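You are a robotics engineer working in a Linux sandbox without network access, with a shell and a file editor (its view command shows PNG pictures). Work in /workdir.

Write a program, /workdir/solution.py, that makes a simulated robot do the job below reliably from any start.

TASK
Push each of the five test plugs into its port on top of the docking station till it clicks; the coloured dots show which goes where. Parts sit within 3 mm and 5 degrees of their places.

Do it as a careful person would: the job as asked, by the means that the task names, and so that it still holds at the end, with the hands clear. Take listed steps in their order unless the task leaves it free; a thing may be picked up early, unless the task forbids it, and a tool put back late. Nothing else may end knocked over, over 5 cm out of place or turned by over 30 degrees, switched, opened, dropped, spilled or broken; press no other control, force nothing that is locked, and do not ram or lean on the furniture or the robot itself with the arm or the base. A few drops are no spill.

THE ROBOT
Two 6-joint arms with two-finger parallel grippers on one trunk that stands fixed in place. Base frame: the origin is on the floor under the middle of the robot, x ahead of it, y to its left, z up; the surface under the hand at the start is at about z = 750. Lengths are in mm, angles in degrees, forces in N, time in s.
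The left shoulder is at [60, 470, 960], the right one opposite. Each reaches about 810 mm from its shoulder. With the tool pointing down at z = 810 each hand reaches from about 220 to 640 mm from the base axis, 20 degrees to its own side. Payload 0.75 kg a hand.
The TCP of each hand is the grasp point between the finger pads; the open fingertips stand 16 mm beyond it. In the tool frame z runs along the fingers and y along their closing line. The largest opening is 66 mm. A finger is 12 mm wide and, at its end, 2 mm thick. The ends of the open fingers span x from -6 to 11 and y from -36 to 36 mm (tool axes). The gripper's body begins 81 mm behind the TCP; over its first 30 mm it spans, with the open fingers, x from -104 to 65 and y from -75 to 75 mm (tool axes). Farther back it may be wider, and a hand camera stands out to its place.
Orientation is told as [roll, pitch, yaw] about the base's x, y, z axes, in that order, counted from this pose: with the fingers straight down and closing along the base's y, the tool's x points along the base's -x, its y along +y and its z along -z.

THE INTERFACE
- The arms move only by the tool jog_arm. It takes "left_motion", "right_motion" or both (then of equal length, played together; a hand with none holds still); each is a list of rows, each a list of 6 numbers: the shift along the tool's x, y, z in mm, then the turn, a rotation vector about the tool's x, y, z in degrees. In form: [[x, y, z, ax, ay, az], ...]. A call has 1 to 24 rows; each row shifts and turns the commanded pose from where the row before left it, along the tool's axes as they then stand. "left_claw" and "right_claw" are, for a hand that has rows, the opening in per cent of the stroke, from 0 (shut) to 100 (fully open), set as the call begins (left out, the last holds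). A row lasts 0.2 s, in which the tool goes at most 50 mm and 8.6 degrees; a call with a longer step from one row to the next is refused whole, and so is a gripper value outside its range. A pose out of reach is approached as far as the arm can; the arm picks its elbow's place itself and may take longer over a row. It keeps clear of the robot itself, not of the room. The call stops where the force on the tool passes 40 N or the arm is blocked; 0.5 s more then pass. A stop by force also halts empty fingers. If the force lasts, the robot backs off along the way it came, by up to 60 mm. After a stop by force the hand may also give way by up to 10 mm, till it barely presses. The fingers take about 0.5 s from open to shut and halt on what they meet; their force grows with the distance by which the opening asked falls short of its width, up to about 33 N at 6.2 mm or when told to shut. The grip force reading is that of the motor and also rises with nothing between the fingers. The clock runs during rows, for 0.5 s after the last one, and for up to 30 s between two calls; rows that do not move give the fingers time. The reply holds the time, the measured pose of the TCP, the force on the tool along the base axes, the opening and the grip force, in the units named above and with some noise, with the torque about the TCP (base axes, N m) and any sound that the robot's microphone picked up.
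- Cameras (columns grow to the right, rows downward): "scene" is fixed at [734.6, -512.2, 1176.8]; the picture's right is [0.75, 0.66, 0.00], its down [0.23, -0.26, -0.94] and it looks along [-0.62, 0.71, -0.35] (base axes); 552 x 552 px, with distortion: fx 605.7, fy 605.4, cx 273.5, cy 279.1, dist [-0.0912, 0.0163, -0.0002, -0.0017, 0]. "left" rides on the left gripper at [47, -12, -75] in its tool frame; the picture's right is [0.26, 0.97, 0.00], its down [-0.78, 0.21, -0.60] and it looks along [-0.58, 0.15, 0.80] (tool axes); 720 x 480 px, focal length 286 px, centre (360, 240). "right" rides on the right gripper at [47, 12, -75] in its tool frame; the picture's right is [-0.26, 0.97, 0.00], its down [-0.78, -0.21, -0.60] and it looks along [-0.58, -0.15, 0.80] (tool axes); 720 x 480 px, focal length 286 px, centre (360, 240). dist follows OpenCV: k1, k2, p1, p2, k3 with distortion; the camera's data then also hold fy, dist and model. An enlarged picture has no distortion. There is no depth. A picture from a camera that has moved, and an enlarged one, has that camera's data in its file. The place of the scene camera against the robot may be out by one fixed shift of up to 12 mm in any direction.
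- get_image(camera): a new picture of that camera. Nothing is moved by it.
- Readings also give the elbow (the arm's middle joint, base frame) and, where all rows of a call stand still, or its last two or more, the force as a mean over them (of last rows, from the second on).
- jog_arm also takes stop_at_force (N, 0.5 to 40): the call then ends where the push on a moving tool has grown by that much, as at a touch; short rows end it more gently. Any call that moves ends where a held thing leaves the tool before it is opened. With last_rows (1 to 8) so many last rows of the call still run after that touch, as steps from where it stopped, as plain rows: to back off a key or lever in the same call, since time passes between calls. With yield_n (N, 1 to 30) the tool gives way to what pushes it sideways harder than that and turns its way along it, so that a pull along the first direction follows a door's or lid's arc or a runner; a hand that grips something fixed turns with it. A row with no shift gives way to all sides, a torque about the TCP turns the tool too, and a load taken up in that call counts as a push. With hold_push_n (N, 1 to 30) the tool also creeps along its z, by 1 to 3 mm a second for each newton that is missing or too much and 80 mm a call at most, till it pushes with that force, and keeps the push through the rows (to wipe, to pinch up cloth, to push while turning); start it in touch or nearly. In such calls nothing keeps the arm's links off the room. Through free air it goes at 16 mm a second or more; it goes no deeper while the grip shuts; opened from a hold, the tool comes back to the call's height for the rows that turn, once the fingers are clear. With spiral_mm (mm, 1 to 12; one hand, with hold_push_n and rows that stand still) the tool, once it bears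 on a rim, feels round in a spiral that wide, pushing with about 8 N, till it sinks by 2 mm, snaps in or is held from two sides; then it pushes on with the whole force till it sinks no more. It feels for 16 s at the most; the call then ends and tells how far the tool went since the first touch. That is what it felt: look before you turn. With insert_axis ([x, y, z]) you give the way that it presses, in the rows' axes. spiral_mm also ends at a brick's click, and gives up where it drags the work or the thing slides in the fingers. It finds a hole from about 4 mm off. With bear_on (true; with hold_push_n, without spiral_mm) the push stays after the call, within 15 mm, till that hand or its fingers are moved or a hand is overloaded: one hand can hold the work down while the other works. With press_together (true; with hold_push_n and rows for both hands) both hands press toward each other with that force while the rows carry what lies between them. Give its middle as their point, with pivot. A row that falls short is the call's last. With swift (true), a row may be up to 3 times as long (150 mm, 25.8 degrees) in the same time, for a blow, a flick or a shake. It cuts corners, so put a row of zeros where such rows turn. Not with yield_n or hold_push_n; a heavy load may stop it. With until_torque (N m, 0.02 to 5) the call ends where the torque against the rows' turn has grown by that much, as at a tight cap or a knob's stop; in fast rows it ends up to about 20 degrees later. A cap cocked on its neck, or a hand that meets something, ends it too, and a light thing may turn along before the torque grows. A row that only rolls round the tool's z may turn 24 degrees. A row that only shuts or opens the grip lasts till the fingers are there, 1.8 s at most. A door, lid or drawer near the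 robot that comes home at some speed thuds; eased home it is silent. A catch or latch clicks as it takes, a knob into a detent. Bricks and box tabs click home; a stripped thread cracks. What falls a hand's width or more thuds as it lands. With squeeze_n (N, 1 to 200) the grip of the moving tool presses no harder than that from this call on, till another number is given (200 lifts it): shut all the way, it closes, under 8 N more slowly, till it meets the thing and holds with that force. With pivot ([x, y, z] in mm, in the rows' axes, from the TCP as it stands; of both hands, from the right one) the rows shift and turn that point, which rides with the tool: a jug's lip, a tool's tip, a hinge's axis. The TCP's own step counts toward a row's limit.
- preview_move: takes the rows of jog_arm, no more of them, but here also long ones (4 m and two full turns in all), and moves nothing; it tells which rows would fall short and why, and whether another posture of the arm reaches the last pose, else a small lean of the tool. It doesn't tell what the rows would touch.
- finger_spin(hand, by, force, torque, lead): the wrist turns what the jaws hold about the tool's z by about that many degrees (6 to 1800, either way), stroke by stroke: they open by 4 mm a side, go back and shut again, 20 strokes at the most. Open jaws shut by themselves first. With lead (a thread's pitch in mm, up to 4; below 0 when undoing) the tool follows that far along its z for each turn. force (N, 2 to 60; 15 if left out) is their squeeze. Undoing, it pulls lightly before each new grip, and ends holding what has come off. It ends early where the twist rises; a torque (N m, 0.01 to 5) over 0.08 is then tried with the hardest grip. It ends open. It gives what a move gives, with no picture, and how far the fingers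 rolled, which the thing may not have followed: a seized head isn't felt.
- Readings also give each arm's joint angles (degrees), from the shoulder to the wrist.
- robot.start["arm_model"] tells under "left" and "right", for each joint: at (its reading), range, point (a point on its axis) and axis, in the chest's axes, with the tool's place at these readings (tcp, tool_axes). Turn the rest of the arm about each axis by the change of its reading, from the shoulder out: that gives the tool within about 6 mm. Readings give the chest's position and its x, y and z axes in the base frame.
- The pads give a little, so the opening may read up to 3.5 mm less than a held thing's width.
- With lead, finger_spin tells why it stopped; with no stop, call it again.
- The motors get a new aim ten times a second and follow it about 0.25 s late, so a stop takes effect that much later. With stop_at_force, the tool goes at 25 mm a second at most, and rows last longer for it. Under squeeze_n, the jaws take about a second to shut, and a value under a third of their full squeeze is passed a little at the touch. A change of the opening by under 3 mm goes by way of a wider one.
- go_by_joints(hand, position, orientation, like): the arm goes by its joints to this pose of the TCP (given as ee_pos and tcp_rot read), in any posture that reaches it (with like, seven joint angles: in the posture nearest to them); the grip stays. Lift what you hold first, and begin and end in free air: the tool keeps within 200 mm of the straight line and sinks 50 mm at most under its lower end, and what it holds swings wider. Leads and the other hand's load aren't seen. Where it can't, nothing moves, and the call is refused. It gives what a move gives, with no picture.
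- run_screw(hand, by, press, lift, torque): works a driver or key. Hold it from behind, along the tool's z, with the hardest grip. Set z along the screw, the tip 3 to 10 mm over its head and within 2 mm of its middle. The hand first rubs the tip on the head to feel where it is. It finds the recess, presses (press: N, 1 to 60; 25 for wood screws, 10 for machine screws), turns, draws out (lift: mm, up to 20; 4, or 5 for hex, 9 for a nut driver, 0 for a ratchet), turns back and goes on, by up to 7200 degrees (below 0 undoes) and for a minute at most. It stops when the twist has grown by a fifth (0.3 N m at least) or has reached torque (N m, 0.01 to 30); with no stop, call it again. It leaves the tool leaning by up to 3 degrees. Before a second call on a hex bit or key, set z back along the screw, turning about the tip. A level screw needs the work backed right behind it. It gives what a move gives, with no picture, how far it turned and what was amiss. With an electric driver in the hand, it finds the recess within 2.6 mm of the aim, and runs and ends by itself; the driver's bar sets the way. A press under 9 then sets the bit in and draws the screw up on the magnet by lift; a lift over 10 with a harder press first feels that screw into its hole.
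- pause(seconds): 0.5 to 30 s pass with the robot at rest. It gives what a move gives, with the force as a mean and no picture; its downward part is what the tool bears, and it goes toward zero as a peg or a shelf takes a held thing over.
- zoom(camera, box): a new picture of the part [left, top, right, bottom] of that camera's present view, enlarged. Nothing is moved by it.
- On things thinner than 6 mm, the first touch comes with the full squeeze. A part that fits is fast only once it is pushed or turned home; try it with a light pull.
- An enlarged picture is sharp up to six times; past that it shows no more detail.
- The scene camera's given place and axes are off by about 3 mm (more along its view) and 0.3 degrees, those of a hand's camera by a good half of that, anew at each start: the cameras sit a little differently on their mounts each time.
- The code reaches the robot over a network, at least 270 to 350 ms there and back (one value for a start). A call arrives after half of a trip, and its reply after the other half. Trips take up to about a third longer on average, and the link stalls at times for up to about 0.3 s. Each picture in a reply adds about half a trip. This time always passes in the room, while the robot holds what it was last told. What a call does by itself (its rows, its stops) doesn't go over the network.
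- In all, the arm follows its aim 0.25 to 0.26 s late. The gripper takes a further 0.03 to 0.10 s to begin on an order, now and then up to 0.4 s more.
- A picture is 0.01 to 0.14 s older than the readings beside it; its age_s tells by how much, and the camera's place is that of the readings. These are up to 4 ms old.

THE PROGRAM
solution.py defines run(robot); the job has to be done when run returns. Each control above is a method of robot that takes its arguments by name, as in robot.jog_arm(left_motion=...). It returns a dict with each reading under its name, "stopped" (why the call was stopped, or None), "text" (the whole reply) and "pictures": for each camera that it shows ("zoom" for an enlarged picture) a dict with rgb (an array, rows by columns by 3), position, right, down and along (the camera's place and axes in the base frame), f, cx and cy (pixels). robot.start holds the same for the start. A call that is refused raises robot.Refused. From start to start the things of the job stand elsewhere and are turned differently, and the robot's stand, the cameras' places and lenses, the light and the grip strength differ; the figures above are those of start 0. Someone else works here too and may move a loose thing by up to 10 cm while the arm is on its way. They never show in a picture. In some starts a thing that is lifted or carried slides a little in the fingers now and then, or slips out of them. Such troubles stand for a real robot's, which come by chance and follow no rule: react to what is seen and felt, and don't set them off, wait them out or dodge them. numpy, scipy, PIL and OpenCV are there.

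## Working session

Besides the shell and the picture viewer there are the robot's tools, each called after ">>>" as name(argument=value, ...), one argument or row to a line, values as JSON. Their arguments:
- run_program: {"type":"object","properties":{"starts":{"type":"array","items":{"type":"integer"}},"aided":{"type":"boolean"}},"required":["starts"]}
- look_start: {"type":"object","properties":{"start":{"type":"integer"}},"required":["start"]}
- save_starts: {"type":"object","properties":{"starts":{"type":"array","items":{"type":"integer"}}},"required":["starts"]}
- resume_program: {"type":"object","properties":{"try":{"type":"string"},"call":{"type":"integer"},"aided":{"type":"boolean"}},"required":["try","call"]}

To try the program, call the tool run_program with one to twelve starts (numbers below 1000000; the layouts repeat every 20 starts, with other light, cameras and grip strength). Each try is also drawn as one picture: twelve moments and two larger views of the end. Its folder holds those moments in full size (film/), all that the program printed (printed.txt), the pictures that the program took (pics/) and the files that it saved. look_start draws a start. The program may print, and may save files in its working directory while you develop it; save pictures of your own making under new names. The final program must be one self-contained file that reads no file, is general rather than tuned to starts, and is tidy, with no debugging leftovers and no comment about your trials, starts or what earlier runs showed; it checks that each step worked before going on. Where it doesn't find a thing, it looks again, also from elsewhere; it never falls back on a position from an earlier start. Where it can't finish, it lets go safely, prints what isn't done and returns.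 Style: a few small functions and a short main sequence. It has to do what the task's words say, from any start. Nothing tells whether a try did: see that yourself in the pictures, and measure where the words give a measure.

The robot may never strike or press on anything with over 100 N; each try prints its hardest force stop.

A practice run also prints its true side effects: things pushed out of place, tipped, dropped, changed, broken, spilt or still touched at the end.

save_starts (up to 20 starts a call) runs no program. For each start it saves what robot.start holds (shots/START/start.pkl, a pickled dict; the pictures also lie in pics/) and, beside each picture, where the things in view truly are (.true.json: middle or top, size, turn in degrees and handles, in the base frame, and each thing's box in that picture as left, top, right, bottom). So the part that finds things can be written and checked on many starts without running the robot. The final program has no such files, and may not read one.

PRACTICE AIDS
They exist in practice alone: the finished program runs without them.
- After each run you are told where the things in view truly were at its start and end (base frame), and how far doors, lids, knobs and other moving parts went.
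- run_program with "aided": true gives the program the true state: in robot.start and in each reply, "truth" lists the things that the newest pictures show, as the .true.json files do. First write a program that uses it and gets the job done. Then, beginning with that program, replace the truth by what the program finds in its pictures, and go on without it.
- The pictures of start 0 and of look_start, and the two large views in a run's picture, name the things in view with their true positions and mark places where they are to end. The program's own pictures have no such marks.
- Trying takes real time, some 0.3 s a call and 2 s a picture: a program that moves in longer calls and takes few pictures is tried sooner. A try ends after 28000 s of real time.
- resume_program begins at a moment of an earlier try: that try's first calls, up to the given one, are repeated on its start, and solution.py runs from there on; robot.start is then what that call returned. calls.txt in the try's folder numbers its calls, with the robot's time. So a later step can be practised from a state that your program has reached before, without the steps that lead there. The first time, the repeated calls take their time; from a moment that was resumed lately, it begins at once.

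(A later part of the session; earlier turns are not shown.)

```bash
cd /workdir; cat src/p1_base.py src/dbg.py src/p2_see.py
```

```text
"""Pushes the five test plugs into their ports on the docking station.

Lengths are in mm, angles in degrees, poses are 4 x 4 matrices. The arms are calibrated against
the dock, and each plug is measured on the table, in the fingers and above its port.
"""
import contextlib
import functools
import itertools
import re
from collections import namedtuple

import cv2
import numpy as np
from scipy.ndimage import binary_closing, distance_transform_edt, gaussian_filter1d, map_coordinates
from scipy.optimize import least_squares
from scipy.spatial import ConvexHull
from scipy.spatial.transform import Rotation

TABLE_Z = 750.0
DOCK_HEIGHT, RACK_HEIGHT = 86.0, 22.0
UP = np.array([0.0, 0.0, 1.0])
DOWN = np.diag([-1.0, 1.0, -1.0])

# A plug's frame: origin where the tip leaves the body, z towards its back, x along its wide side.
# The dock's frame: origin in the middle of its top, y along the row of ports, z up.
# A colour is its hue, how far the hue may be off, and its least saturation.
Kind = namedtuple("Kind", "body tip port_y rim colour")
KINDS = {
    "green": Kind((15.0, 14.0, 30.0), (11.7, 8.0, 13.0), 0.0, (4.9, 6.8), (130, 50, 0.12)),
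    "yellow": Kind((21.0, 12.0, 28.0), (14.0, 4.5, 9.0), 44.0, (3.15, 7.95), (51, 12, 0.35)),
    "blue": Kind((14.0, 8.0, 27.0), (8.3, 2.5, 7.0), -44.0, (2.15, 5.1), (218, 18, 0.3)),
    "red": Kind((18.0, 9.0, 34.0), (12.0, 4.5, 9.0), 88.0, (3.15, 6.95), (0, 17, 0.35)),
    "white": Kind((11.0, 11.0, 28.0), (3.5, 3.5, 14.0), -88.0, (2.57, 2.57), None),
}
RACK_SLOTS = {"red": 40.0, "blue": -40.0}


class Failed(Exception):
    """A step did not work out."""


# ---------------------------------------------------------------- geometry

inv = np.linalg.inv
norm = np.linalg.norm


def unit(v):
    return v / np.maximum(norm(v, axis=-1, keepdims=True), 1e-9)


def turn(vector):
    return cv2.Rodrigues(np.radians(vector))[0]


def rotvec(R):
    return Rotation.from_matrix(R[:3, :3]).as_rotvec(degrees=True)


def frame(R=np.eye(3), p=(0, 0, 0)):
    T = np.eye(4)
    T[:3, :3], T[:3, 3] = R, p
    return T


def shift(x=0.0, y=0.0, z=0.0):
    return frame(p=(x, y, z))


def spin(x=0.0, y=0.0, z=0.0):
    return frame(turn([x, y, z]))


def apply(T, points):
    return np.asarray(points, float) @ T[:3, :3].T + T[:3, 3]


def nudged(T, step):
    """T turned about its own origin by step[:3] and shifted by step[3:], in the outer axes."""
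    return frame(turn(step[:3]) @ T[:3, :3], T[:3, 3] + step[3:])


def gap(A, B):
    """The step that nudges B onto A."""
    return np.r_[rotvec(A[:3, :3] @ B[:3, :3].T), A[:3, 3] - B[:3, 3]]


def between(A, B, length, angle):
    """The poses on the straight way from A to B, in steps of at most this length and angle."""
    step = gap(B, A)
    count = int(max(norm(step[3:]) / length, norm(step[:3]) / angle)) + 1
    return [nudged(A, step * i / count) for i in range(1, count + 1)]


def box(low, high, pose=np.eye(4)):
    """The pose of a box's middle, and its half sizes."""
    return pose @ shift(*np.add(low, high) / 2), np.subtract(high, low) / 2


def corners(solid):
    pose, halves = solid
    return apply(pose, halves * list(itertools.product((-1, 1), repeat=3)))


def distances(points, boxes):
    """From each point to the nearest box; below zero inside."""
    poses, halves = (np.array(column) for column in zip(*boxes))
    d = abs(poses[:, :3, :3].transpose(0, 2, 1) @ (points.T - poses[:, :3, 3:])) - halves[..., None]
    return (np.sqrt(np.square(np.maximum(d, 0)).sum(1)) + np.minimum(d.max(1), 0)).min(0)


def blocked(eye, points, hulls):
    """Which of the points these convex hulls hide from the eye."""
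    ends, hidden = points + 3 * unit(eye - points), np.zeros(len(points), bool)
    for faces in (hull.equations for hull in hulls):
        a, b = faces[:, :3] @ eye + faces[:, 3], ends @ faces[:, :3].T + faces[:, 3]
        crossing = a / np.where(a == b, 1e-9, a - b)
        enters = np.where(a > 0, np.where(b > 0, 1, crossing), 0).max(1)
        hidden |= enters < np.where((a <= 0) & (b > 0), crossing, 1).min(1)
    return hidden


def circle(count):
    a = np.linspace(0, 2 * np.pi, count, endpoint=False)
    return np.c_[np.cos(a), np.sin(a), 0 * a]


import pickle as _pk, time as _tm
_F = open('dbg.txt', 'w'); _PICS = []; _T = {'t': 0, 'tag': ''}
np.set_printoptions(precision=2, suppress=True, linewidth=200)
def trace(*a):
    print('%6.1f' % _T['t'], *[round(float(x), 2) if isinstance(x, (float, np.floating)) else x for x in a], file=_F, flush=True)
def keep(hand, view):
    picture = view.picture
    n = len(_PICS); _PICS.append(n)
    _pk.dump(dict(hand=hand.name, q=hand.q, tool=hand.pose, pose=view.pose, errors=hand.errors, mount=hand.mount, width=hand.width, held=hand.held, t=_T['t'], tag=_T['tag'], truth=_T.get('truth'), screens={k if isinstance(k, str) else k.name: [h.points[h.vertices] for h in v] for k, v in view.screens.items()}, dock=_T.get('dock'), plugs=_T.get('plugs'),
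                  picture={**{k: v for k, v in picture.items() if k != 'rgb'}, 'png': cv2.imencode('.png', picture['rgb'])[1]}), open('view%03d.pkl' % n, 'wb'))
    trace('   [view %d %s f=%d]' % (n, hand.name, view.f))
def note(hand, reply, n, options):
    _T['t'] = reply['time']
    if reply.get('truth'): _T['truth'] = reply['truth']
    extra = [l for l in reply['text'].splitlines() if not l.startswith(('time', 'left_', 'right_', 'chest', 'left joints', 'right joints'))]
    trace('      jog', hand.name[0], n, options or '', hand.pose[:3, 3], 'F', np.array(reply[hand.name + '_force']), 'w', hand.width, reply['stopped'] or '', ' | '.join(l for l in extra if not l.startswith('stopped')))

def tag(t):
    _T['tag'] = t; trace('==', t)
def tell(name):
    th = _T.get('truth')
    if th:
        d = [t['centre'] for t in th if 'dock' in t['name']]
        trace('   TRUTH', [(t['centre'], t['yaw'], t['tilt']) for t in th if t['name'].startswith(name)], 'dock', d)

# ---------------------------------------------------------------- pictures

class View:
    """A picture with the pose of its camera."""

    def __init__(self, picture, pose):
        self.rgb = np.asarray(picture["rgb"])
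        self.f = picture["f"]
        self.centre = np.array([picture["cx"], picture["cy"]]) - 0.5
        self.pose = pose
        self.cache, self.screens = {}, {}

    def hsv(self):
        return cv2.cvtColor(cv2.GaussianBlur(self.rgb.astype(np.float32) / 255, (0, 0), 0.7), cv2.COLOR_RGB2HSV)

    @property
    def eye(self):
        return self.pose[:3, 3]

    def project(self, points):
        c = (points - self.eye) @ self.pose[:3, :3]
        return c[..., :2] / np.maximum(c[..., 2:], 1.0) * self.f + self.centre

    def ray(self, uv):
        d = (np.asarray(uv, float) - self.centre) / self.f
        return np.concatenate([d, np.ones(d.shape[:-1] + (1,))], -1) @ self.pose[:3, :3].T

    def at_height(self, uv, z):
        d = self.ray(uv)
        return self.eye + d * (z - self.eye[2]) / np.minimum(d[..., 2:], -1e-3)

    def scale(self, point):
        """Pixels per mm at the point."""
        return self.f / max((point - self.eye) @ self.pose[:3, 2], 1.0)

    def sample(self, image, points):
        uv = self.project(points)
        return map_coordinates(image, [uv[..., 1], uv[..., 0]], output=float, order=1)

    def inside(self, uv, margin=4):
        return ((uv > margin) & (uv < np.array(self.rgb.shape[1::-1]) - 1 - margin)).all(-1)

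    def screen(self, name, parts):
        """Notes a thing that may be in the way, by the corners of its convex parts."""
        self.screens[name] = [ConvexHull(part) for part in parts]

    def hidden(self, points, owner=None):
        """Which of the points, that belong to the owner, are out of the picture or behind another thing."""
        hulls = [hull for name, parts in self.screens.items() if name != owner for hull in parts]
        return ~self.inside(self.project(points)) | blocked(self.eye, points, hulls)

    def across(self, points, normals):
        """For edges in the planes through the eye with these normals: their pixels, their normals
        in the picture and the pixels per mm across them."""
        n = normals @ self.pose[:3, :2]
        depth = np.maximum((points - self.eye) @ self.pose[:3, 2], 1.0)
        return self.project(points), unit(n), self.f / depth / np.maximum(norm(n, axis=1), 0.1)


def silhouette(uv, size):
    hull = cv2.convexHull(np.round(uv * 16).astype(np.int32))
    return cv2.fillConvexPoly(np.zeros(size, np.uint8), hull, 255, cv2.LINE_AA, 4).astype(np.float32) / 255


def camera_pose(picture):
    axes = np.array([picture["right"], picture["down"], picture["along"]]).T
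    return frame(Rotation.from_matrix(axes).as_matrix(), picture["position"])


def profiles(image, uv, normals, reach):
    """Samples the image every half pixel along the normals."""
    s = np.arange(-2 * reach - 5, 2 * reach + 5, 0.5)
    at = uv[:, None] + s[:, None] * normals[:, None]
    return s, map_coordinates(image, [at[..., 1], at[..., 0]], output=float, order=1, mode="nearest")


def peaks(response, s, reach, gate=1.0):
    """The place and the height of the best peak near the middle of each profile."""
    rows = np.arange(len(response))
    i = (response * gate * np.exp(-0.5 * (s / reach) ** 2)).argmax(1)
    height = (response * gate)[rows, i]
    for _ in range(3):
        i = np.clip(i, 2, len(s) - 3)
        i = i + np.stack([response[rows, i + k] for k in (-1, 0, 1)]).argmax(0) - 1
    a, b, c = (response[rows, i + k] for k in (-1, 0, 1))
    place = s[i] + 0.5 * np.clip(0.5 * (a - c) / np.minimum(a - 2 * b + c, -1e-9), -1, 1)
    return place, height * (abs(place) < 2 * reach)


# Edge points of a model, found in a picture: each lies `miss` mm off along its normal, and a
# pixel there is 1 / scale mm. Blur makes bright edges (`swell`) seem to stand further out.
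Edges = namedtuple("Edges", "points normals miss scale swell")


def fit_pose(measure, pose, spread, reaches, noise=0.35, prior=None, axes=np.eye(4)):
    """Moves the pose until the edges that measure(pose, reach) finds lie on the model. `spread`
    is how far it may stray from the prior (else from where it began), about and along the axes.
    Returns the pose, the number of edge points that fit and their information matrix."""
    prior = pose if prior is None else prior
    stiff = np.kron(np.eye(2), axes[:3, :3].T) / np.array(spread, float)[:, None]
    stiff = np.block([[stiff.T @ stiff, np.zeros((6, 1))], [np.zeros(6), 1 / 0.3 ** 2]])
    for reach in reaches:
        e = measure(pose, reach)
        if len(e.miss) < 12:
            return pose, 0, stiff[:6, :6]
        J = np.c_[np.radians(np.cross(e.points - pose[:3, 3], e.normals)), e.normals]
        J = np.c_[J * e.scale[:, None], e.swell]
        step, astray = np.zeros(7), np.r_[gap(pose, prior), 0]
        for width in np.geomspace(max(reach * np.median(e.scale), 1), 2 * noise, 8):
            left = e.miss * e.scale - J @ step
            weight = 0.25 / noise ** 2 / (1 + (left / width) ** 2) ** 2
            info = J.T @ (J * weight[:, None]) + stiff
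            step = np.linalg.solve(info, J.T @ (weight * e.miss * e.scale) - stiff @ astray)
        pose = nudged(pose, step[:6])
    return pose, int((abs(left) < 2.5 * noise).sum()), inv(inv(info)[:6, :6])


def surest(fits):
    return max(fits, key=lambda fit: fit[0], default=(0.0, None))


def colour_mask(view, name, least):
    h, s, v = view.hsv.transpose(2, 0, 1)
    if name == "white":
        return (s < 0.2) & (v > 0.35)
    hue, width, _ = KINDS[name].colour
    return (abs((h - hue + 180) % 360 - 180) < min(width, 35)) & (s > least) & (v > 0.12)


def blobs(mask, least):
    """The outlines of the patches of a mask."""
    found = cv2.findContours(mask.astype(np.uint8), cv2.RETR_LIST, cv2.CHAIN_APPROX_NONE)[0]
    return [c[:, 0].astype(np.float32) for c in found if cv2.contourArea(c, True) < -least]


# ---------------------------------------------------------------- the dock

DOT_X, DOT_RADIUS, RIM_Z = -10.4, 3.56, 0.33
LABEL_X, LABEL_Z = -15.0, (-5.4, -31.8)


def dock_marks():
    """Rows of point, outward normal, face normal, and 1 for a thin line or 0 for an edge."""
    marks = []
    for name, kind in KINDS.items():
        (hx, hy), y = kind.rim, kind.port_y
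        for n in circle(20):
            marks.append([*(n * DOT_RADIUS + [DOT_X, y, 0]), *n, *UP, 0])
            if name == "white":
                marks.append([*(n * hx + [0, y, RIM_Z]), *n, *UP, 1])
        for s in (-1, 1) if name != "white" else ():
            marks += [[s * hx, y + t, RIM_Z, s, 0, 0, *UP, 1] for t in np.linspace(1.2 - hy, hy - 1.2, 9)]
            marks += [[t, y + s * hy, RIM_Z, 0, s, 0, *UP, 1] for t in np.linspace(1.2 - hx, hx - 1.2, 4)]
    for y, (z, s) in itertools.product(np.linspace(-107, 107, 23), zip(LABEL_Z, (1, -1))):
        marks.append([LABEL_X, y, z, 0, 0, s, -1, 0, 0, 0])
    return np.array(marks, float)


DOCK_MARKS = dock_marks()


def dock_edges(view, dock, reach):
    points = apply(dock, DOCK_MARKS[:, :3])
    out, face = (DOCK_MARKS[:, k:k + 3] @ dock[:3, :3].T for k in (3, 6))
    sight = unit(points - view.eye)
    normals = unit(np.cross(np.cross(out, face), sight))
    normals *= np.sign((normals * out).sum(1))[:, None]
    uv, n, scale = view.across(points, normals)
    seen = ~view.hidden(points, "dock") & ((sight * face).sum(1) < -0.17)
    size = np.median(scale[seen]) if seen.any() else 1.0
    reach, line, blur = max(reach * size, 1.2), DOCK_MARKS[:, 9] > 0, max(1.4, 0.5 * size)
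    s, grey = profiles(view.rgb.max(2), uv, n, reach)
    ridge = -gaussian_filter1d(grey, blur, order=2) * blur ** 2 * 3
    edge = -gaussian_filter1d(grey, 1.6, order=1) * 1.6
    place, height = peaks(np.where(line[:, None], ridge, edge), s, reach)
    seen &= height > 0.15 * (np.percentile(grey, 25, axis=1) + 15)
    return Edges(points[seen], normals[seen], (place / scale)[seen], scale[seen], ~line[seen])


def dot_spots(view, z):
    """Round patches of the dots' size and colours, as (name, place at height z)."""
    value = view.hsv[..., 2]
    bright = value > 0.7 * cv2.dilate(value, np.ones((7, 7)))
    spots = []
    for name in KINDS:
        for contour in blobs(colour_mask(view, name, 0.3) & bright, 3):
            flat = view.at_height(contour, z)
            middle, sides, _ = cv2.minAreaRect(flat[:, :2].astype(np.float32))
            if 3.5 < min(sides) and max(sides) < 11:
                spots.append((name, np.r_[middle, z]))
    return spots


def dock_guesses(view, expected, slack):
    """Level poses of the dock that put several dots on patches of their colours, best first."""
    spots = dot_spots(view, expected[2, 3])
    guesses = {}
    for (a, p), (b, q) in itertools.combinations(spots, 2):
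        if a == b or not 0.8 < norm(p - q) / abs(KINDS[a].port_y - KINDS[b].port_y) < 1.25:
            continue
        pitch = (p - q) / (KINDS[a].port_y - KINDS[b].port_y)
        middle = p - pitch * KINDS[a].port_y
        hits = [i for i, (c, r) in enumerate(spots) if norm(middle + pitch * KINDS[c].port_y - r) < 5]
        y = unit(pitch)
        pose = frame(np.c_[np.cross(y, UP), y, UP], middle) @ shift(x=-DOT_X)
        if norm(gap(pose, expected)) < slack:
            guesses[tuple(hits)] = pose
    best = sorted(guesses, key=len, reverse=True)[:5]
    return [(guesses[hits], [spots[i] for i in hits]) for hits in best]


def fit_dock(view, pose, spread, reaches, prior=None):
    return fit_pose(lambda T, reach: dock_edges(view, T, reach), pose, spread, reaches, prior=prior)


def find_dock(view, expected, slack):
    """The dock's pose as this picture shows it and its information matrix, or None."""
    fits = [fit_dock(view, expected, (2, 2, 2, 5, 5, 5), (3, 2, 1, 0.5, 0.4))]
    for pose, spots in dock_guesses(view, expected, slack):
        dots = np.array([[DOT_X, KINDS[name].port_y, 0] for name, _ in spots])
        uv = view.project(np.array([p for _, p in spots]))
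        step = least_squares(lambda x: np.r_[(view.project(apply(nudged(pose, x), dots)) - uv).ravel(),
                                             x[:3] / 3, x[3:] / 10], np.zeros(6)).x
        fits.append(fit_dock(view, nudged(pose, step), (4, 4, 4, 10, 10, 10), (1.5, 1, 0.6, 0.4)))
    pose, count, info = max(fits, key=lambda fit: fit[1])
    return (pose, info) if count >= 60 else None


def refit_dock(view, dock):
    """The dock's pose from a close view of as little as one port, or None."""
    spread = 0.4, 0.4, 1.2, 4, 4, max((view.eye[2] - dock[2, 3]) / 60, 1.2)
    guesses = [shift(*step) @ dock for step in [(0, 0, 0), *4.5 * circle(6)]]
    fits = [fit_dock(view, guess, spread, (2.5, 1.5, 1, 0.5, 0.4), dock) for guess in guesses]
    score, pose = surest((count - np.square(gap(pose, dock) / spread).sum(), pose) for pose, count, _ in fits)
    trace('   port', int(score), [f[1] for f in fits], gap(pose, dock))  #D
    return pose if score >= 23 else None
```

```bash
cd /workdir; cat src/p2b_plug.py
```

```text
# ---------------------------------------------------------------- the plugs

ROUNDING, RING_Z, NOWHERE = 1.2, 22.0, 1000.0


def body_core(name):
    """Points whose hull, grown by ROUNDING, is the plug's body."""
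    w, t, length = np.array(KINDS[name].body) - 2 * ROUNDING
    if name == "white":
        rings = (w / 2 - 1.2, 0), (w / 2, 1.5), (w / 2, length)
        return np.vstack([circle(36) * r + UP * (z + ROUNDING) for r, z in rings])
    return corners(box([-w / 2, -t / 2, ROUNDING], [w / 2, t / 2, length + ROUNDING]))


def tip_core(name):
    w, t, length = KINDS[name].tip
    if name == "white":
        return np.vstack([circle(12) * w / 2, circle(12) * w / 2 - UP * (length - 1)])
    return corners(box([-w / 2, -t / 2, 1 - length], [w / 2, t / 2, 0]))


def outline(view, core, grown):
    """Points on the outline of the core's hull, about a mm apart, and their outward normals."""
    a = core[cv2.convexHull(view.project(core).astype(np.float32), returnPoints=False).ravel()]
    b = np.roll(a, -1, axis=0)
    normals = unit(np.cross(a - view.eye, b - view.eye))
    normals *= np.sign(((a - core.mean(0)) * normals).sum(1))[:, None]
    ends = np.r_[0, np.cumsum(norm(b - a, axis=1))]
    at = np.arange(0.4, ends[-1], 0.8)
    i = np.searchsorted(ends, at) - 1
    return a[i] + unit(b - a)[i] * (at - ends[i])[:, None] + grown * normals[i], normals[i]


def likeness(view, name):
    """From 0 to 1, how well each pixel has the plug's colour."""
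    if name not in view.cache:
        h, s, v = view.hsv.transpose(2, 0, 1)
        if name == "white":
            view.cache[name] = np.clip((0.3 - s) / 0.14, 0, 1) * np.clip((v - 0.2) / 0.25, 0, 1)
        else:
            hue, width, least = KINDS[name].colour
            near = np.clip(2.5 - 2 * abs((h - hue + 180) % 360 - 180) / width / np.maximum(0.1 + 1.5 * s, 1), 0, 1)
            view.cache[name] = near * np.clip((s / least - 1) / 0.7, 0, 1) * np.clip((v - 0.05) / 0.08, 0, 1)
    return view.cache[name]


def filled(view, name, point):
    """The likeness with the lettering and any glare closed over, for a plug near this point."""
    scale = min(int(view.scale(point)), 12)
    if (name, scale) not in view.cache:
        like = likeness(view, name)
        if name != "white":
            glare = np.clip((view.hsv[..., 2] - 0.8) / 0.1, 0, 1)
            like = np.maximum(like, glare * cv2.morphologyEx(like, cv2.MORPH_CLOSE, np.ones((scale * 24 + 1,) * 2)))
        kernel = cv2.getStructuringElement(cv2.MORPH_ELLIPSE, (scale * 4 + 1,) * 2)
        view.cache[name, scale] = cv2.morphologyEx(like, cv2.MORPH_CLOSE, kernel)
    return view.cache[name, scale]


def contrast_edges(view, points, normals, reach, colour=None):
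    """The strongest changes of colour across the given edges; with `colour`, those that lead out of it."""
    uv, n, scale = view.across(points, normals)
    reach = max(reach * np.median(scale), 1.5)
    s = profiles(view.rgb[..., 0], uv, n, reach)[0]
    rgb = np.stack([profiles(view.rgb[..., k], uv, n, reach)[1] for k in range(3)])
    change = norm(gaussian_filter1d(rgb, 2.0, order=1), axis=0) * 2.0
    gate = 1 / (change + 10)
    if colour is not None:
        like = gaussian_filter1d(profiles(colour, uv, n, reach)[1], 2.0)
        gate *= np.clip(np.roll(like, 6, axis=1) - np.roll(like, -6, axis=1), 0, 1)
    gate[:, :6] = gate[:, -6:] = 0
    place, height = peaks(change, s, reach, gate)
    miss = np.where(height > (0.3 if colour is None else 0.1), place / scale, NOWHERE)
    return Edges(points, normals, miss, scale, np.ones(len(uv)))


def ring_edges(view, pose, reach):
    """The white plug's dark ring."""
    out = circle(48) @ pose[:3, :3].T
    points = apply(pose, circle(48) * KINDS["white"].body[0] / 2 + UP * RING_Z)
    sight = unit(points - view.eye)
    normals = unit(np.cross(np.cross(out, pose[:3, 2]), sight))
    uv, n, scale = view.across(points, normals)
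    blur = 1.7 * np.median(scale)
    reach = max(reach * np.median(scale), 1.5)
    s, grey = profiles(view.rgb[..., 1], uv, n, reach + blur / 2)
    place, height = peaks(gaussian_filter1d(np.log(grey + 20), blur, order=2) * blur ** 2, s, reach)
    edges = Edges(points, normals, np.where(height > 0.12, place / scale, NOWHERE), scale, np.zeros(len(uv)))
    return some(edges, (sight * out).sum(1) < -0.45)


def pin_edges(view, pose, reach):
    """The sides of the white plug's pin."""
    pin = contrast_edges(view, *outline(view, apply(pose, tip_core("white")), 0), reach)
    along = apply(inv(pose), pin.points)[:, 2]
    behind = blocked(view.eye, pin.points, [ConvexHull(apply(pose, body_core("white")))])
    return some(pin, (along < -3) & (along > 3 - KINDS["white"].tip[2]) & ~behind)


def some(edges, which):
    return Edges(*(column[which] for column in edges))


def joined(parts):
    return Edges(*(np.concatenate(column) for column in zip(*parts)))


def body_edges(view, name, pose, reach, colour):
    """The body's outline. A face seen at a grazing angle may not show its colour, so its near edge will do as well."""
    core = body_core(name)
    points, normals = outline(view, apply(pose, core), ROUNDING)
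    sight = unit(apply(inv(pose), view.eye) - core.mean(0))
    facing = apply(pose, core[((core - core.mean(0)) * sight * (abs(sight) > 0.3) > 0).any(1)])
    inset = (((points[:, None] - facing) * normals[:, None]).sum(2).min(1) - ROUNDING) * (name != "white")
    outer = contrast_edges(view, points, normals, reach, colour)
    inner = contrast_edges(view, points - inset[:, None] * normals, normals, reach, colour)
    return outer._replace(miss=np.where(abs(inner.miss) < abs(outer.miss), inner.miss, outer.miss),
                          scale=outer.scale * np.where(inset > 0.3, 0.35, 1))


def plug_edges(view, name, pose, reach, shaded):
    """The plug's edges that should show. In the shade of the hand, the white one has no colour to go by."""
    colour = None if shaded and name == "white" else filled(view, name, pose[:3, 3])
    parts = [body_edges(view, name, pose, reach, colour)]
    if name == "white":
        parts += [ring_edges(view, pose, reach), pin_edges(view, pose, reach)]
    edges = joined(parts)
    return some(edges, ~view.hidden(edges.points, name))


def resting_poses(name, floor):
    """The ways in which the plug can stand or lie on the table, in the rack or on top of the dock."""
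    (w, t, length), tip = KINDS[name].body, KINDS[name].tip[2]
    standing = shift(z=tip / 2 if floor > TABLE_Z else RACK_HEIGHT if name in RACK_SLOTS else tip)
    flat, edgewise = shift(z=t / 2) @ spin(x=90), shift(z=w / 2) @ spin(y=90)
    if name == "white":
        upright = standing if floor > TABLE_Z else shift(z=length) @ spin(x=180)
        rests = [spin(z=yaw) @ flat for yaw in range(0, 180, 10)] + [upright]
    else:
        rests = [spin(z=yaw) @ rest for rest in (standing, flat, edgewise) for yaw in range(0, 180, 15)]
    return [shift(z=floor) @ rest for rest in rests]


def lying(pose):
    return abs(pose[2, 2]) < 0.7


def underside(name, pose):
    return min(apply(pose, body_core(name))[:, 2].min() - ROUNDING, apply(pose, tip_core(name))[:, 2].min())


def body_middle(name, pose):
    return apply(pose, [0, 0, KINDS[name].body[2] / 2])


def matches(view, name, point, floor, slack):
    """Resting poses within `slack` mm of the point with how well they cover the plug's colour, best first."""
    centre, k, half = view.project(point), 1.5 / view.scale(point), 40
    far = half + int(1.5 * slack)
    colour = cv2.warpAffine(filled(view, name, point), np.c_[np.eye(2) * k, far - k * centre], (2 * far + 1,) * 2)
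    found = []
    for rest in resting_poses(name, floor):
        middle = body_middle(name, rest)
        pose = shift(*view.at_height(centre, middle[2]) - middle) @ rest
        uv = view.project(outline(view, apply(pose, body_core(name)), ROUNDING)[0])
        inner = silhouette((uv - centre) * k + half, (2 * half + 1,) * 2)
        band = cv2.dilate(inner, np.ones((9, 9))) - inner
        scores = cv2.matchTemplate(colour, inner / (inner.sum() + 1) - band / (band.sum() + 1), cv2.TM_CCORR)
        _, score, _, at = cv2.minMaxLoc(scores)
        place = view.at_height(centre + (np.array(at) + half - far) / k, middle[2])
        found.append((score, shift(*place - middle) @ rest))
    return sorted(found, key=lambda match: -match[0])


def face_grid():
    """Shares of a face's width, from its middle, and of its length."""
    return (g.ravel() for g in np.meshgrid(np.linspace(-0.3, 0.3, 9), np.linspace(0.15, 0.85, 21)))


def lettering(view, name, pose):
    """How well the picture bears out that the wide faces are lettered and the narrow ones plain."""
    (w, t, length), (a, b) = KINDS[name].body, face_grid()
    x, y, _ = unit(apply(inv(pose), view.eye))
    narrow = np.c_[np.full_like(a, w / 2 * np.sign(x)), a * t, b * length]
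    wide = np.c_[a * w, np.full_like(a, t / 2 * np.sign(y)), b * length]
    score = 0.0
    for points, weight in (narrow, -abs(x)), (wide, abs(y)):
        rgb = np.array([view.sample(view.rgb[..., k], apply(pose, points)) for k in range(3)])
        lettered = rgb.min(0).std() / (rgb.max(0).mean() + 5)
        score += (abs(weight) > 0.15) * 2.5 * weight * (min(lettered, 0.2) - 0.09)
    return score


def bare_tip(view, name, pose):
    """How well the picture bears out a metal tip that stands free."""
    (w, t, length), (a, b) = KINDS[name].tip, face_grid()
    around = outline(view, apply(pose, tip_core(name)), 2.5)[0]
    around = around[np.argsort(around @ pose[:3, 2])[:len(around) // 2]]
    within = apply(pose, np.c_[a * w, a * t, -(0.3 + 0.7 * b) * length])
    metal, beside = (view.sample(likeness(view, "white"), points).mean() for points in (within, around))
    return 0.4 * (metal - 0.4) - 0.35 * beside


def markings(view, name, pose):
    """How well the picture bears out the plug's colour, and which way round it is."""
    (w, t, length), (a, b) = KINDS[name].body, face_grid()
    score = min(view.sample(likeness(view, name), apply(pose, np.c_[a * w, a * t, b * length])).mean() - 0.3, 0)
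    if name != "white":
        score += lettering(view, name, pose)
    return score if pose[2, 2] > 0.7 else score + bare_tip(view, name, pose)


def fit_plug(views, name, pose, spread, reaches, visible, shaded=False, **options):
    """The share of the plug's edges that the pictures bear out, and the fitted pose. At least the
    share `visible` of an outline is expected to show."""
    def measure(pose, reach):
        return joined([plug_edges(view, name, pose, reach, shaded) for view in views])

    pose = fit_pose(measure, pose, spread, reaches, 0.6, **options)[0]
    edges = measure(pose, reaches[-1])
    off = edges.miss * edges.scale
    whole = len(outline(views[0], apply(pose, body_core(name)), ROUNDING)[0]) + 42 * (name == "white")
    blur = np.median(np.r_[off[abs(off) < 2], 0])
    return (abs(off - blur * edges.swell) < 1.5).sum() / max(len(off), visible * whole), pose


def refit_plug(views, name, pose, spread, axes=np.eye(4)):
    """How sure the pictures are of a plug within about `spread` of the pose, about and along the axes; and its pose."""
    fits = []
    for step in [np.zeros(6)] + [sign * step for step in np.diag(spread) if step.max() >= 3.5 for sign in (1, -1)]:
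        guess = nudged(pose, np.kron(np.eye(2), axes[:3, :3]) @ step)
        fits.append(fit_plug(views, name, guess, spread, (3, 2, 1.5, 1, 0.6, 0.5), 0.55, True, prior=pose, axes=axes))
        if fits[-1][0] > 0.9:
            break
    share, found = max(fits, key=lambda fit: fit[0] - 0.01 * norm(gap(fit[1], pose)[3:]))  #D
    trace('   refit', name, share, len(views), np.kron(np.eye(2), axes[:3, :3].T) @ gap(found, pose))  #D
    return max(fits, key=lambda fit: fit[0] - 0.01 * norm(gap(fit[1], pose)[3:]))


def plug_guesses(view, name, point, floor, slack):
    """Resting poses near the point that are worth fitting."""
    guesses = []
    for score, pose in matches(view, name, point, floor, slack)[:16]:
        distinct = all(norm(gap(pose, other) * [1, 1, 1, 0, 0, 2]) > 20 for other in guesses)
        if score > 0.3 and len(guesses) < 4 and distinct:
            guesses.append(pose)
    guesses += [pose @ spin(z=90) for pose in guesses if name == "green"]
    return guesses + [pose @ shift(z=KINDS[name].body[2]) @ spin(x=180) for pose in guesses if lying(pose)]


def find_plug(view, name, point, floor, slack, known=None):
    """How sure the picture is of the plug near the point, and its pose there. A known pose is favoured.
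    A lying plug may be propped up on something, but that is taken to be unlikely."""
    def leeway(pose):
        return (0.3, 10) if lying(pose) else (0.6,)

    def scored(share, pose, tilt):
        alike = known is not None and norm(gap(nearest_twin(name, pose, known), known)[:3]) < 12
        return share + markings(view, name, pose) - 0.018 * tilt + 0.15 * alike, pose

    guesses, fits = plug_guesses(view, name, point, floor, slack), []
    if known is not None:
        moved = [shift(*body_middle(name, pose) - body_middle(name, known)) @ known for pose in guesses[:1]]
        guesses += [*moved, known]
    for guess in guesses:
        for tilt in leeway(guess):
            spread = tilt, tilt, 10, 6, 6, 2.5 + tilt / 3 + 2 * (floor > TABLE_Z)
            fits.append(scored(*fit_plug([view], name, guess, spread, (2, 1.5, 1, 0.6, 0.5), 0.8), tilt))
    if known is not None and surest(fits)[0] < 1.1:
        for guess in surest(fits)[1], known:
            fits += [scored(*refit_plug([view], name, guess, (tilt, tilt, 4, 4, 4, 3)), tilt) for tilt in leeway(guess)]
    score, pose = surest(fits)  #D
    trace('   find', name, score, pose is not None and pose[:3, 3], pose is not None and pose[:3, 2], np.array(sorted(f[0] for f in fits)[::-1][:5]))  #D
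    return surest(fits)


def nearest_twin(name, pose, other):
    """Of the poses in which the plug looks the same, the one nearest to the other."""
    x, y = other[:3, 0] @ pose[:3, :2]
    return pose @ spin(z=np.degrees(np.arctan2(y, x)) if name == "white" else 180 * (x < 0))


def likely_places(view, name, grid, floor):
    """Where on a level grid, 2 mm apart, something with the plug's colour and size shows; likeliest first."""
    colour = view.sample(likeness(view, name), grid).astype(np.float32)
    colour = cv2.morphologyEx(colour, cv2.MORPH_TOPHAT, np.ones((17, 17)))
    spot = cv2.GaussianBlur(colour, (0, 0), 2.5) - cv2.GaussianBlur(colour, (0, 0), 8)
    peak = (spot == cv2.dilate(spot, np.ones((11, 11)))) & (spot > 0.17)
    points = grid[peak][np.argsort(-spot[peak])]
    points = points[~view.hidden(points, "rack" if name in RACK_SLOTS else None)]
    fits = [matches(view, name, point, floor, 10)[0] for point in points[:30]]
    trace('   places', name, [(round(s, 2), body_middle(name, p).round()) for s, p in fits])  #D
    return [body_middle(name, pose) for score, pose in sorted(fits, key=lambda fit: -fit[0])[:5] if score > 0.4]


def wooden(view, points):
    """Which of the points show as the wooden table top."""
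    h, s, v = view.hsv.transpose(2, 0, 1)
    return (view.sample(((h > 5) & (h < 60) & (s > 0.12) & (v > 0.1)) * 1.0, points) > 0.5) & ~view.hidden(points)
```

```bash
cd /workdir; cat src/p3_arm.py
```

```text
# ---------------------------------------------------------------- the arms

JOINTS = [0, 1, 3, 4, 5, 6]
STIFFNESS = np.array([3800, 3800, 4400, 2600, 2600, 1500])  # N mm per degree
STROKE, MAX_STRETCH, TRAVEL_Z = 66.0, 599.0, 930.0
# The outline of an open finger as its camera sees it, in the tool's axes with y counted from the pad.
FINGER_EDGES = [((10.3, -0.3, 15.4), (-0.7, -0.25, 15.5)), ((-0.7, -0.25, 15.5), (-11.5, 2.8, -14.0)),
                ((8.8, 2.8, 15.7), (14.3, 17.3, -14.0))]


def shell(low, high, pitch):
    """Points on the faces of a box."""
    axes = [np.linspace(a, b, int((b - a) / pitch) + 2) for a, b in zip(low, high)]
    grid = np.stack(np.meshgrid(*axes), -1).reshape(-1, 3)
    return np.unique(grid[((grid == low) | (grid == high)).any(1)], axis=0)


def finger_slice(z):
    back, front, thick = (np.interp(-z, [-16, 0, 14, 40, 55, 80], values) for values in (
        [-1, -6.5, -11.5, -21, -27, -20], [10.5, 12.5, 15, 23, 30, 20], [2.8, 10.5, 17, 26, 27, 27]))
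    return shell([back, (16 - z) / 10, z], [front, thick, z], 7 if z > -25 else 13)


FINGER = np.vstack([finger_slice(z) for z in (16, 12, 8, 4, 0, -6, -12, -20, -28, -36, -44, -52, -60, -70, -80)])
BODY_PARTS = [([-35, -77, -112], [35, 77, -80], 16), ([35, -22, -95], [68, 22, -68], 12),
              ([-114, -32, -152], [-58, 32, -103], 17), ([-38, -35, -240], [38, 35, -112], 26)]
BODY = np.vstack([shell(*part) for part in BODY_PARTS])


def finger(side, opening):
    return (FINGER + [0, opening / 2, 0]) * [1, side, 1]


def finger_tips(tool, opening):
    return [apply(tool, finger(side, opening)[FINGER[:, 2] > -45]) for side in (1, -1)]


def body_boxes(tool):
    return [box(low, high, tool) for low, high, _ in BODY_PARTS]


def finger_edges(view, tool, width, reach):
    points, normals = [], []
    for side, ends in itertools.product((1, -1), FINGER_EDGES):
        a, b, inside = apply(tool, (np.array([*ends, (2, 4, 0)]) + [0, width / 2, 0]) * [1, side, 1])
        n = unit(np.cross(a - view.eye, b - view.eye))
        points += list(a + (b - a) * np.linspace(0.12, 0.88, 14)[:, None])
        normals += [n * np.sign((a - inside) @ n)] * 14
    dark = np.clip((0.4 - view.hsv[..., 1]) / 0.15, 0, 1) * np.clip((0.5 - view.hsv[..., 2]) / 0.15, 0, 1)
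    return contrast_edges(view, np.array(points), np.array(normals), reach, dark)


def play(q):
    """How far the motors' aims are from the joints at rest: the middle of that range, and its half width.
    Both grow with the load on the shoulder."""
    load = np.sin(np.radians(q[1]))
    return np.array([0, -1.6 * load, 0, 0, 0, 0]), np.array([0.16, 0.88 + 0.58 * load, 0.33, 0.13, 0.16, 0.13])


class Chain:
    """The kinematics of one arm: three joints that place the wrist and three that turn it."""

    def __init__(self, model, chest):
        self.axes = unit(np.array(model["axis"])[JOINTS]) @ chest[:3, :3].T
        self.points = apply(chest, np.array(model["point"])[JOINTS])
        tool_axes = Rotation.from_matrix(np.array(model["tool_axes"]).T).as_matrix()
        self.tool = chest @ frame(tool_axes, model["tcp"])
        self.limits = np.array(model["range"])[JOINTS]
        self.axes, self.points, self.tool = self.links(-np.array(model["at"])[JOINTS])
        self.shoulder, elbow, wrist = self.points[[1, 2, 4]]
        self.upper, self.fore = norm(elbow - self.shoulder), norm(wrist - elbow)
        self.wrist = apply(inv(self.tool), wrist)
        self.zero = self.arm_angles(self.links([0, 0, 90, 0, 0, 0])[1][4]) + [0, 0, 90]
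        roll, pitch = self.axes[3:5]
        self.basis = Rotation.from_matrix(np.c_[roll, pitch, np.cross(roll, pitch)]).as_matrix()

    def links(self, q):
        T, axes, points = np.eye(4), [], []
        for axis, point, R in zip(self.axes, self.points, map(turn, self.axes * np.array(q)[:, None])):
            axes.append(T[:3, :3] @ axis)
            points.append(apply(T, point))
            T = T @ frame(R, point - R @ point)
        return np.array(axes), np.array(points), T @ self.tool

    def forward(self, q):
        return self.links(q)[2]

    def stretch(self, pose):
        """How far the wrist is from the shoulder."""
        return norm(apply(pose, self.wrist) - self.shoulder)

    def arm_angles(self, wrist):
        d, a, b = wrist - self.shoulder, self.upper, self.fore
        r = norm(d)
        lift, bend = np.arccos(np.clip([(a * a + r * r - b * b) / (2 * a * r),
                                        (a * a + b * b - r * r) / (2 * a * b)], -1, 1))
        return np.degrees([np.arctan2(d[1], d[0]), np.arcsin(d[2] / r) + lift, bend])

    def inverse(self, pose):
        q = (self.arm_angles(apply(pose, self.wrist)) - self.zero) * [self.axes[0, 2], -1, -1]
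        a, b, c = map(turn, self.axes[:3] * q[:, None])
        R = (a @ b @ c @ self.basis).T @ pose[:3, :3] @ self.tool[:3, :3].T @ self.basis
        wrist = np.arctan2([R[1, 0], np.hypot(R[0, 1], R[0, 2]), R[0, 1]], [-R[2, 0], R[0, 0], R[0, 2]])
        return np.concatenate([q, np.degrees(wrist)])


class Hand:
    """One arm with its gripper and camera. Its poses are the calibrated ones."""

    def __init__(self, robot, name):
        start = robot.start
        self.robot, self.name = robot, name
        self.side = 1 if name == "left" else -1
        self.chain = Chain(start["arm_model"][name], frame(np.array(start["chest axes"]).T, start["chest position"]))
        self.mount = self.stated_mount = inv(self.read_pose(start)) @ camera_pose(start["pictures"][name])
        self.errors = np.zeros(9)           # of the six joint readings and of the camera's place
        self.q = self.chain.inverse(self.read_pose(start))
        self.aim = self.q + play(self.q)[0]  # the joint angles that the motors strive for
        self.rest = shift(330, self.side * 400, 1020) @ spin(z=-self.side * 15) @ frame(DOWN)
        self.clicked = False
        self.width = start[name + "_width"]
        self.held = None                    # the pose in the tool's frame of the plug that it holds
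        self.source = None                  # the tool's pose when it took that plug

    def read_pose(self, reply):
        R = Rotation.from_euler("xyz", reply[self.name + "_tcp_rot"], degrees=True).as_matrix()
        return frame(R @ DOWN, reply[self.name + "_ee_pos"])

    @property
    def pose(self):
        return self.chain.forward(self.q + self.errors[:6])

    def camera(self, q, errors):
        return self.chain.forward(q + errors[:6]) @ shift(*errors[6:]) @ self.mount

    def joints_for(self, pose):
        return self.chain.inverse(pose) - self.errors[:6]

    def look(self, at=None, span=None):
        """A picture; if a point is given, enlarged to show `span` mm around it."""
        if at is None:
            picture = self.robot.get_image(camera=self.name)["pictures"][self.name]
        else:
            picture = self.robot.zoom(camera=self.name, box=self.zoom_box(at, span))["pictures"]["zoom"]
        self.q = self.chain.inverse(camera_pose(picture) @ inv(self.stated_mount))
        view = View(picture, self.camera(self.q, self.errors))
        view.picture = picture  #D
        return view

    def find_fingers(self):
        """Corrects the camera's place on the hand from where it sees the open fingers. They stand out against
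        the brighter of two backgrounds: that where they are and that where they rest."""
        first = self.look(apply(self.pose, [0, 0, 5]), 90)
        self.park()
        view = self.look(apply(self.pose, [0, 0, 5]), 90)
        view.rgb = np.maximum(view.rgb, first.rgb)
        view.picture = {**view.picture, 'rgb': view.rgb}; keep(self, view)  #D
        tool, count, _ = fit_pose(lambda T, reach: finger_edges(view, T, self.width, reach), self.pose,
                                  (0.15, 0.15, 0.15, 1.7, 1.3, 1.9), (3, 2, 1.5, 1, 0.7, 0.5), 0.5, axes=self.pose)
        trace('fingers', self.name, count, gap(inv(tool) @ view.pose, self.mount))  #D
        if count >= 40:
            self.mount = inv(tool) @ view.pose

    def zoom_box(self, point, span):
        whole = self.robot.start["pictures"][self.name]
        size = np.array(np.shape(whole["rgb"])[1::-1])
        c = apply(inv(self.camera(self.q, self.errors)), point)
        half = size / 2 * np.clip(span * whole["f"] / max(c[2], 1.0) / size[1], 1 / 6, 0.9)
        middle = np.clip(c[:2] / max(c[2], 1.0) * whole["f"] + [whole["cx"], whole["cy"]], half, size - half)
        return [int(round(x)) for x in np.r_[middle - half, middle + half]]

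    def jog(self, rows, **options):
        """Tells why the call was stopped, if it was."""
        reply = self.robot.jog_arm(**{self.name + "_motion": rows}, **options)
        self.q, self.width = self.chain.inverse(self.read_pose(reply)), reply[self.name + "_width"]
        self.clicked |= bool(re.search("heard:.*(snap|click)", reply["text"]))
        if reply["stopped"]:
            self.aim = self.q
        note(self, reply, len(rows), options)  #D
        return reply["stopped"]

    def steer(self, aims):
        """Takes the motors' aim through these joint angles, in a row each if that is allowed."""
        poses = [self.chain.forward(self.aim)]
        for aim in aims:
            poses += between(poses[-1], self.chain.forward(aim), 45, 8)
            self.aim = aim
        rows = [np.r_[step[:3, 3], rotvec(step)].tolist() for step in inv(poses[:-1]) @ poses[1:]]
        for first in range(0, len(rows), 24):
            stopped = self.jog(rows[first:first + 24])
            if stopped:
                raise Failed(stopped)

    def follow(self, path):
        """Runs through joint angles, aiming ahead by what friction and sag hold back."""
        sag, friction = play(self.q)
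        aims, last, turned, pull = [], self.q, self.q, np.clip((self.aim - sag - self.q) / friction, -1, 1)
        for q in path:
            moving = abs(q - last) > 0.04
            turned = np.where(moving & ((q - last) * pull < 0), last, turned)
            pull, last = np.where(moving, np.sign(q - last), pull), np.where(moving, q, last)
            sag, friction = play(q)
            aims.append(q + sag + pull * friction)
        if aims:
            self.steer(aims)
            trace('      follow', self.name, 'xyz', gap(self.chain.forward(self.q), self.chain.forward(path[-1]))[3:], 'stretch', self.chain.stretch(self.pose))  #D
        sliding, lead = (self.q - turned) * pull > 0.3, np.clip(self.aim - sag - self.q, -friction, friction)
        self.aim = self.q + sag + np.where(sliding, pull * friction, lead)

    def line(self, goal, pace=8.0):
        """Moves straight, `pace` mm a row."""
        self.follow([self.joints_for(pose) for pose in between(self.pose, goal, pace, 3)])

    def raised(self, pose, height):
        """The pose lifted to the height, and drawn in where the arm is too short for that."""
        pose = shift(z=max(height - pose[2, 3], 0)) @ pose
        inward = unit((self.chain.shoulder - pose[:3, 3]) * [1, 1, 0])
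        return shift(*inward * max(self.chain.stretch(pose) - MAX_STRETCH, 0) * 1.1) @ pose

    def column(self, pose):
        """Joint angles from the pose up to the height of travel."""
        return [self.joints_for(self.raised(pose, z)) for z in np.arange(pose[2, 3], TRAVEL_Z + 5, 14)]

    def rise(self):
        self.follow(self.column(self.pose)[1:])

    def swing(self, goal):
        """Goes to a far pose over the top of everything, gently at both ends."""
        self.rise()
        way = self.joints_for(self.raised(goal, TRAVEL_Z)) - self.q
        count = int((abs(way) / [2.0, 2.4, 3, 4, 4, 4.4]).max()) + 2
        ease = (1 - np.cos(np.pi * np.arange(1, count + 1) / count)) / 2
        poses = [self.chain.forward(self.q + self.errors[:6] + way * t) for t in ease]
        low = TRAVEL_Z - 10
        self.follow([self.joints_for(self.raised(pose, low) if pose[2, 3] < low else pose) for pose in poses])
        self.follow(self.column(goal)[::-1])

    def park(self):
        if norm(gap(self.rest, self.pose)) > 50:
            self.swing(self.rest)

    def settle(self, goal, point, across, along=3.0):
        """Moves to the goal, and corrects until this point of the tool is there: within so many mm
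        across the vertical and along it."""
        for _ in range(5):
            self.line(goal, pace=5)
            miss = apply(goal, point) - apply(self.pose, point)
            trace('   miss', miss, gap(goal, self.pose)[:3])  #D
            if norm(miss[:2]) < across and abs(miss[2]) < along and norm(gap(goal, self.pose)[:3]) < 1.5:
                return

    def descend(self, goal, point, way):
        """Comes down this way to the goal in one go, so that no joint has to turn back when it goes on. Does so again
        with a corrected aim until this point of the tool is on its way."""
        aim = goal
        for _ in range(5):
            self.line(shift(*way * 9) @ aim, pace=5)
            self.line(aim, pace=3)
            miss = apply(goal, point) - apply(self.pose, point)
            trace('   miss', miss - way * miss[2], miss[2], gap(goal, self.pose)[:3])  #D
            if norm(miss - way * miss[2]) < 0.7 and abs(miss[2]) < 2:
                return
            aim = shift(*0.8 * miss) @ aim

    def grip(self, opening, wait=3):
        self.jog([[0.0] * 6] * wait, **{self.name + "_claw": float(np.clip(100 * opening / STROKE, 0, 100))})

    def give(self, point):
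        """How far the motors' aim must lead the joints for each N that this point of the tool pushes down with,
        and the point's levers about the joints."""
        axes, points, tool = self.chain.links(self.q + self.errors[:6])
        levers = np.cross(axes, apply(tool, point) - points)
        return -levers[:, 2] / STIFFNESS, levers

    def way_down(self, point):
        """The slope, per mm of height, along which to come down so that this point slips little as the arm gives."""
        angles, levers = self.give(point)
        way = angles @ levers * [0.5, 0.5, 1]
        return way / way[2]

    def pushing(self, q, point, force):
        """The motors' aim with which this point of the tool pushes straight down."""
        (sag, friction), angles = play(q), self.give(point)[0]
        return q + sag + force * angles + friction * np.clip(angles * 100, -1, 1)

    def ease_off(self):
        self.steer(np.linspace(self.aim, self.q + play(self.q)[0], 4)[1:])

    def feel(self, point, spiral):
        """Creeps down and feels round for a hole with this point of the tool."""
        axis = -unit(self.way_down(point)) @ self.pose[:3, :3]
        if not self.jog([[0.0] * 6] * 2, hold_push_n=10, spiral_mm=spiral, insert_axis=axis.tolist()):
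            self.aim = self.pushing(self.q, point, 9)
            self.ease_off()

    def push(self, goal, point, force):
        """Pushes straight down at this point of the tool, which it keeps as near the goal as it can; then eases off."""
        aim = self.pushing(self.joints_for(goal), point, force)
        self.steer([*np.linspace(self.aim, aim, 9)[1:], aim])
        trace('   pushed', force, gap(self.pose, goal))  #D
        self.ease_off()


def calibrate(hands, sightings, dock):
    """Fits the hands' errors and the dock's place to all sightings of the dock; returns the dock and the misfit."""
    def unpack(x):
        return {hand: x[9 * i:9 * i + 9] for i, hand in enumerate(hands)}, nudged(dock, np.r_[0, 0, x[-4:]])

    def misfit(x):
        errors, place = unpack(x)
        seen = [weight @ gap(hand.camera(q, errors[hand]) @ pose, place) for hand, q, pose, weight in sightings]
        usual = [e / [1.5, 1.2, 2, 3, 2.5, 3.5, 0.4, 0.4, 0.4] for e in errors.values()]
        return np.concatenate(seen + usual + [[(place[2, 3] - TABLE_Z - DOCK_HEIGHT) / 1.0]])

    start = np.concatenate([hand.errors for hand in hands] + [np.zeros(4)])
    fit = least_squares(misfit, start, loss="soft_l1", f_scale=2.5)
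    errors, dock = unpack(fit.x)
    for hand in hands:
        hand.errors = errors[hand]
    trace('calibrated', [h.errors for h in hands], dock[:3, 3], rotvec(dock), 'cost', fit.cost, len(sightings))  #D
    return dock, fit.cost


def sighting(hand, view, pose, info):
    """What calibrate needs of one fit of the dock, allowing for the arm's unmodelled play."""
    spread = inv(info) + np.diag(np.square([0.2, 0.2, 0.2, 0.7, 0.7, 0.7]))
    return hand, hand.q, inv(view.pose) @ pose, np.linalg.cholesky(inv(spread)).T
```

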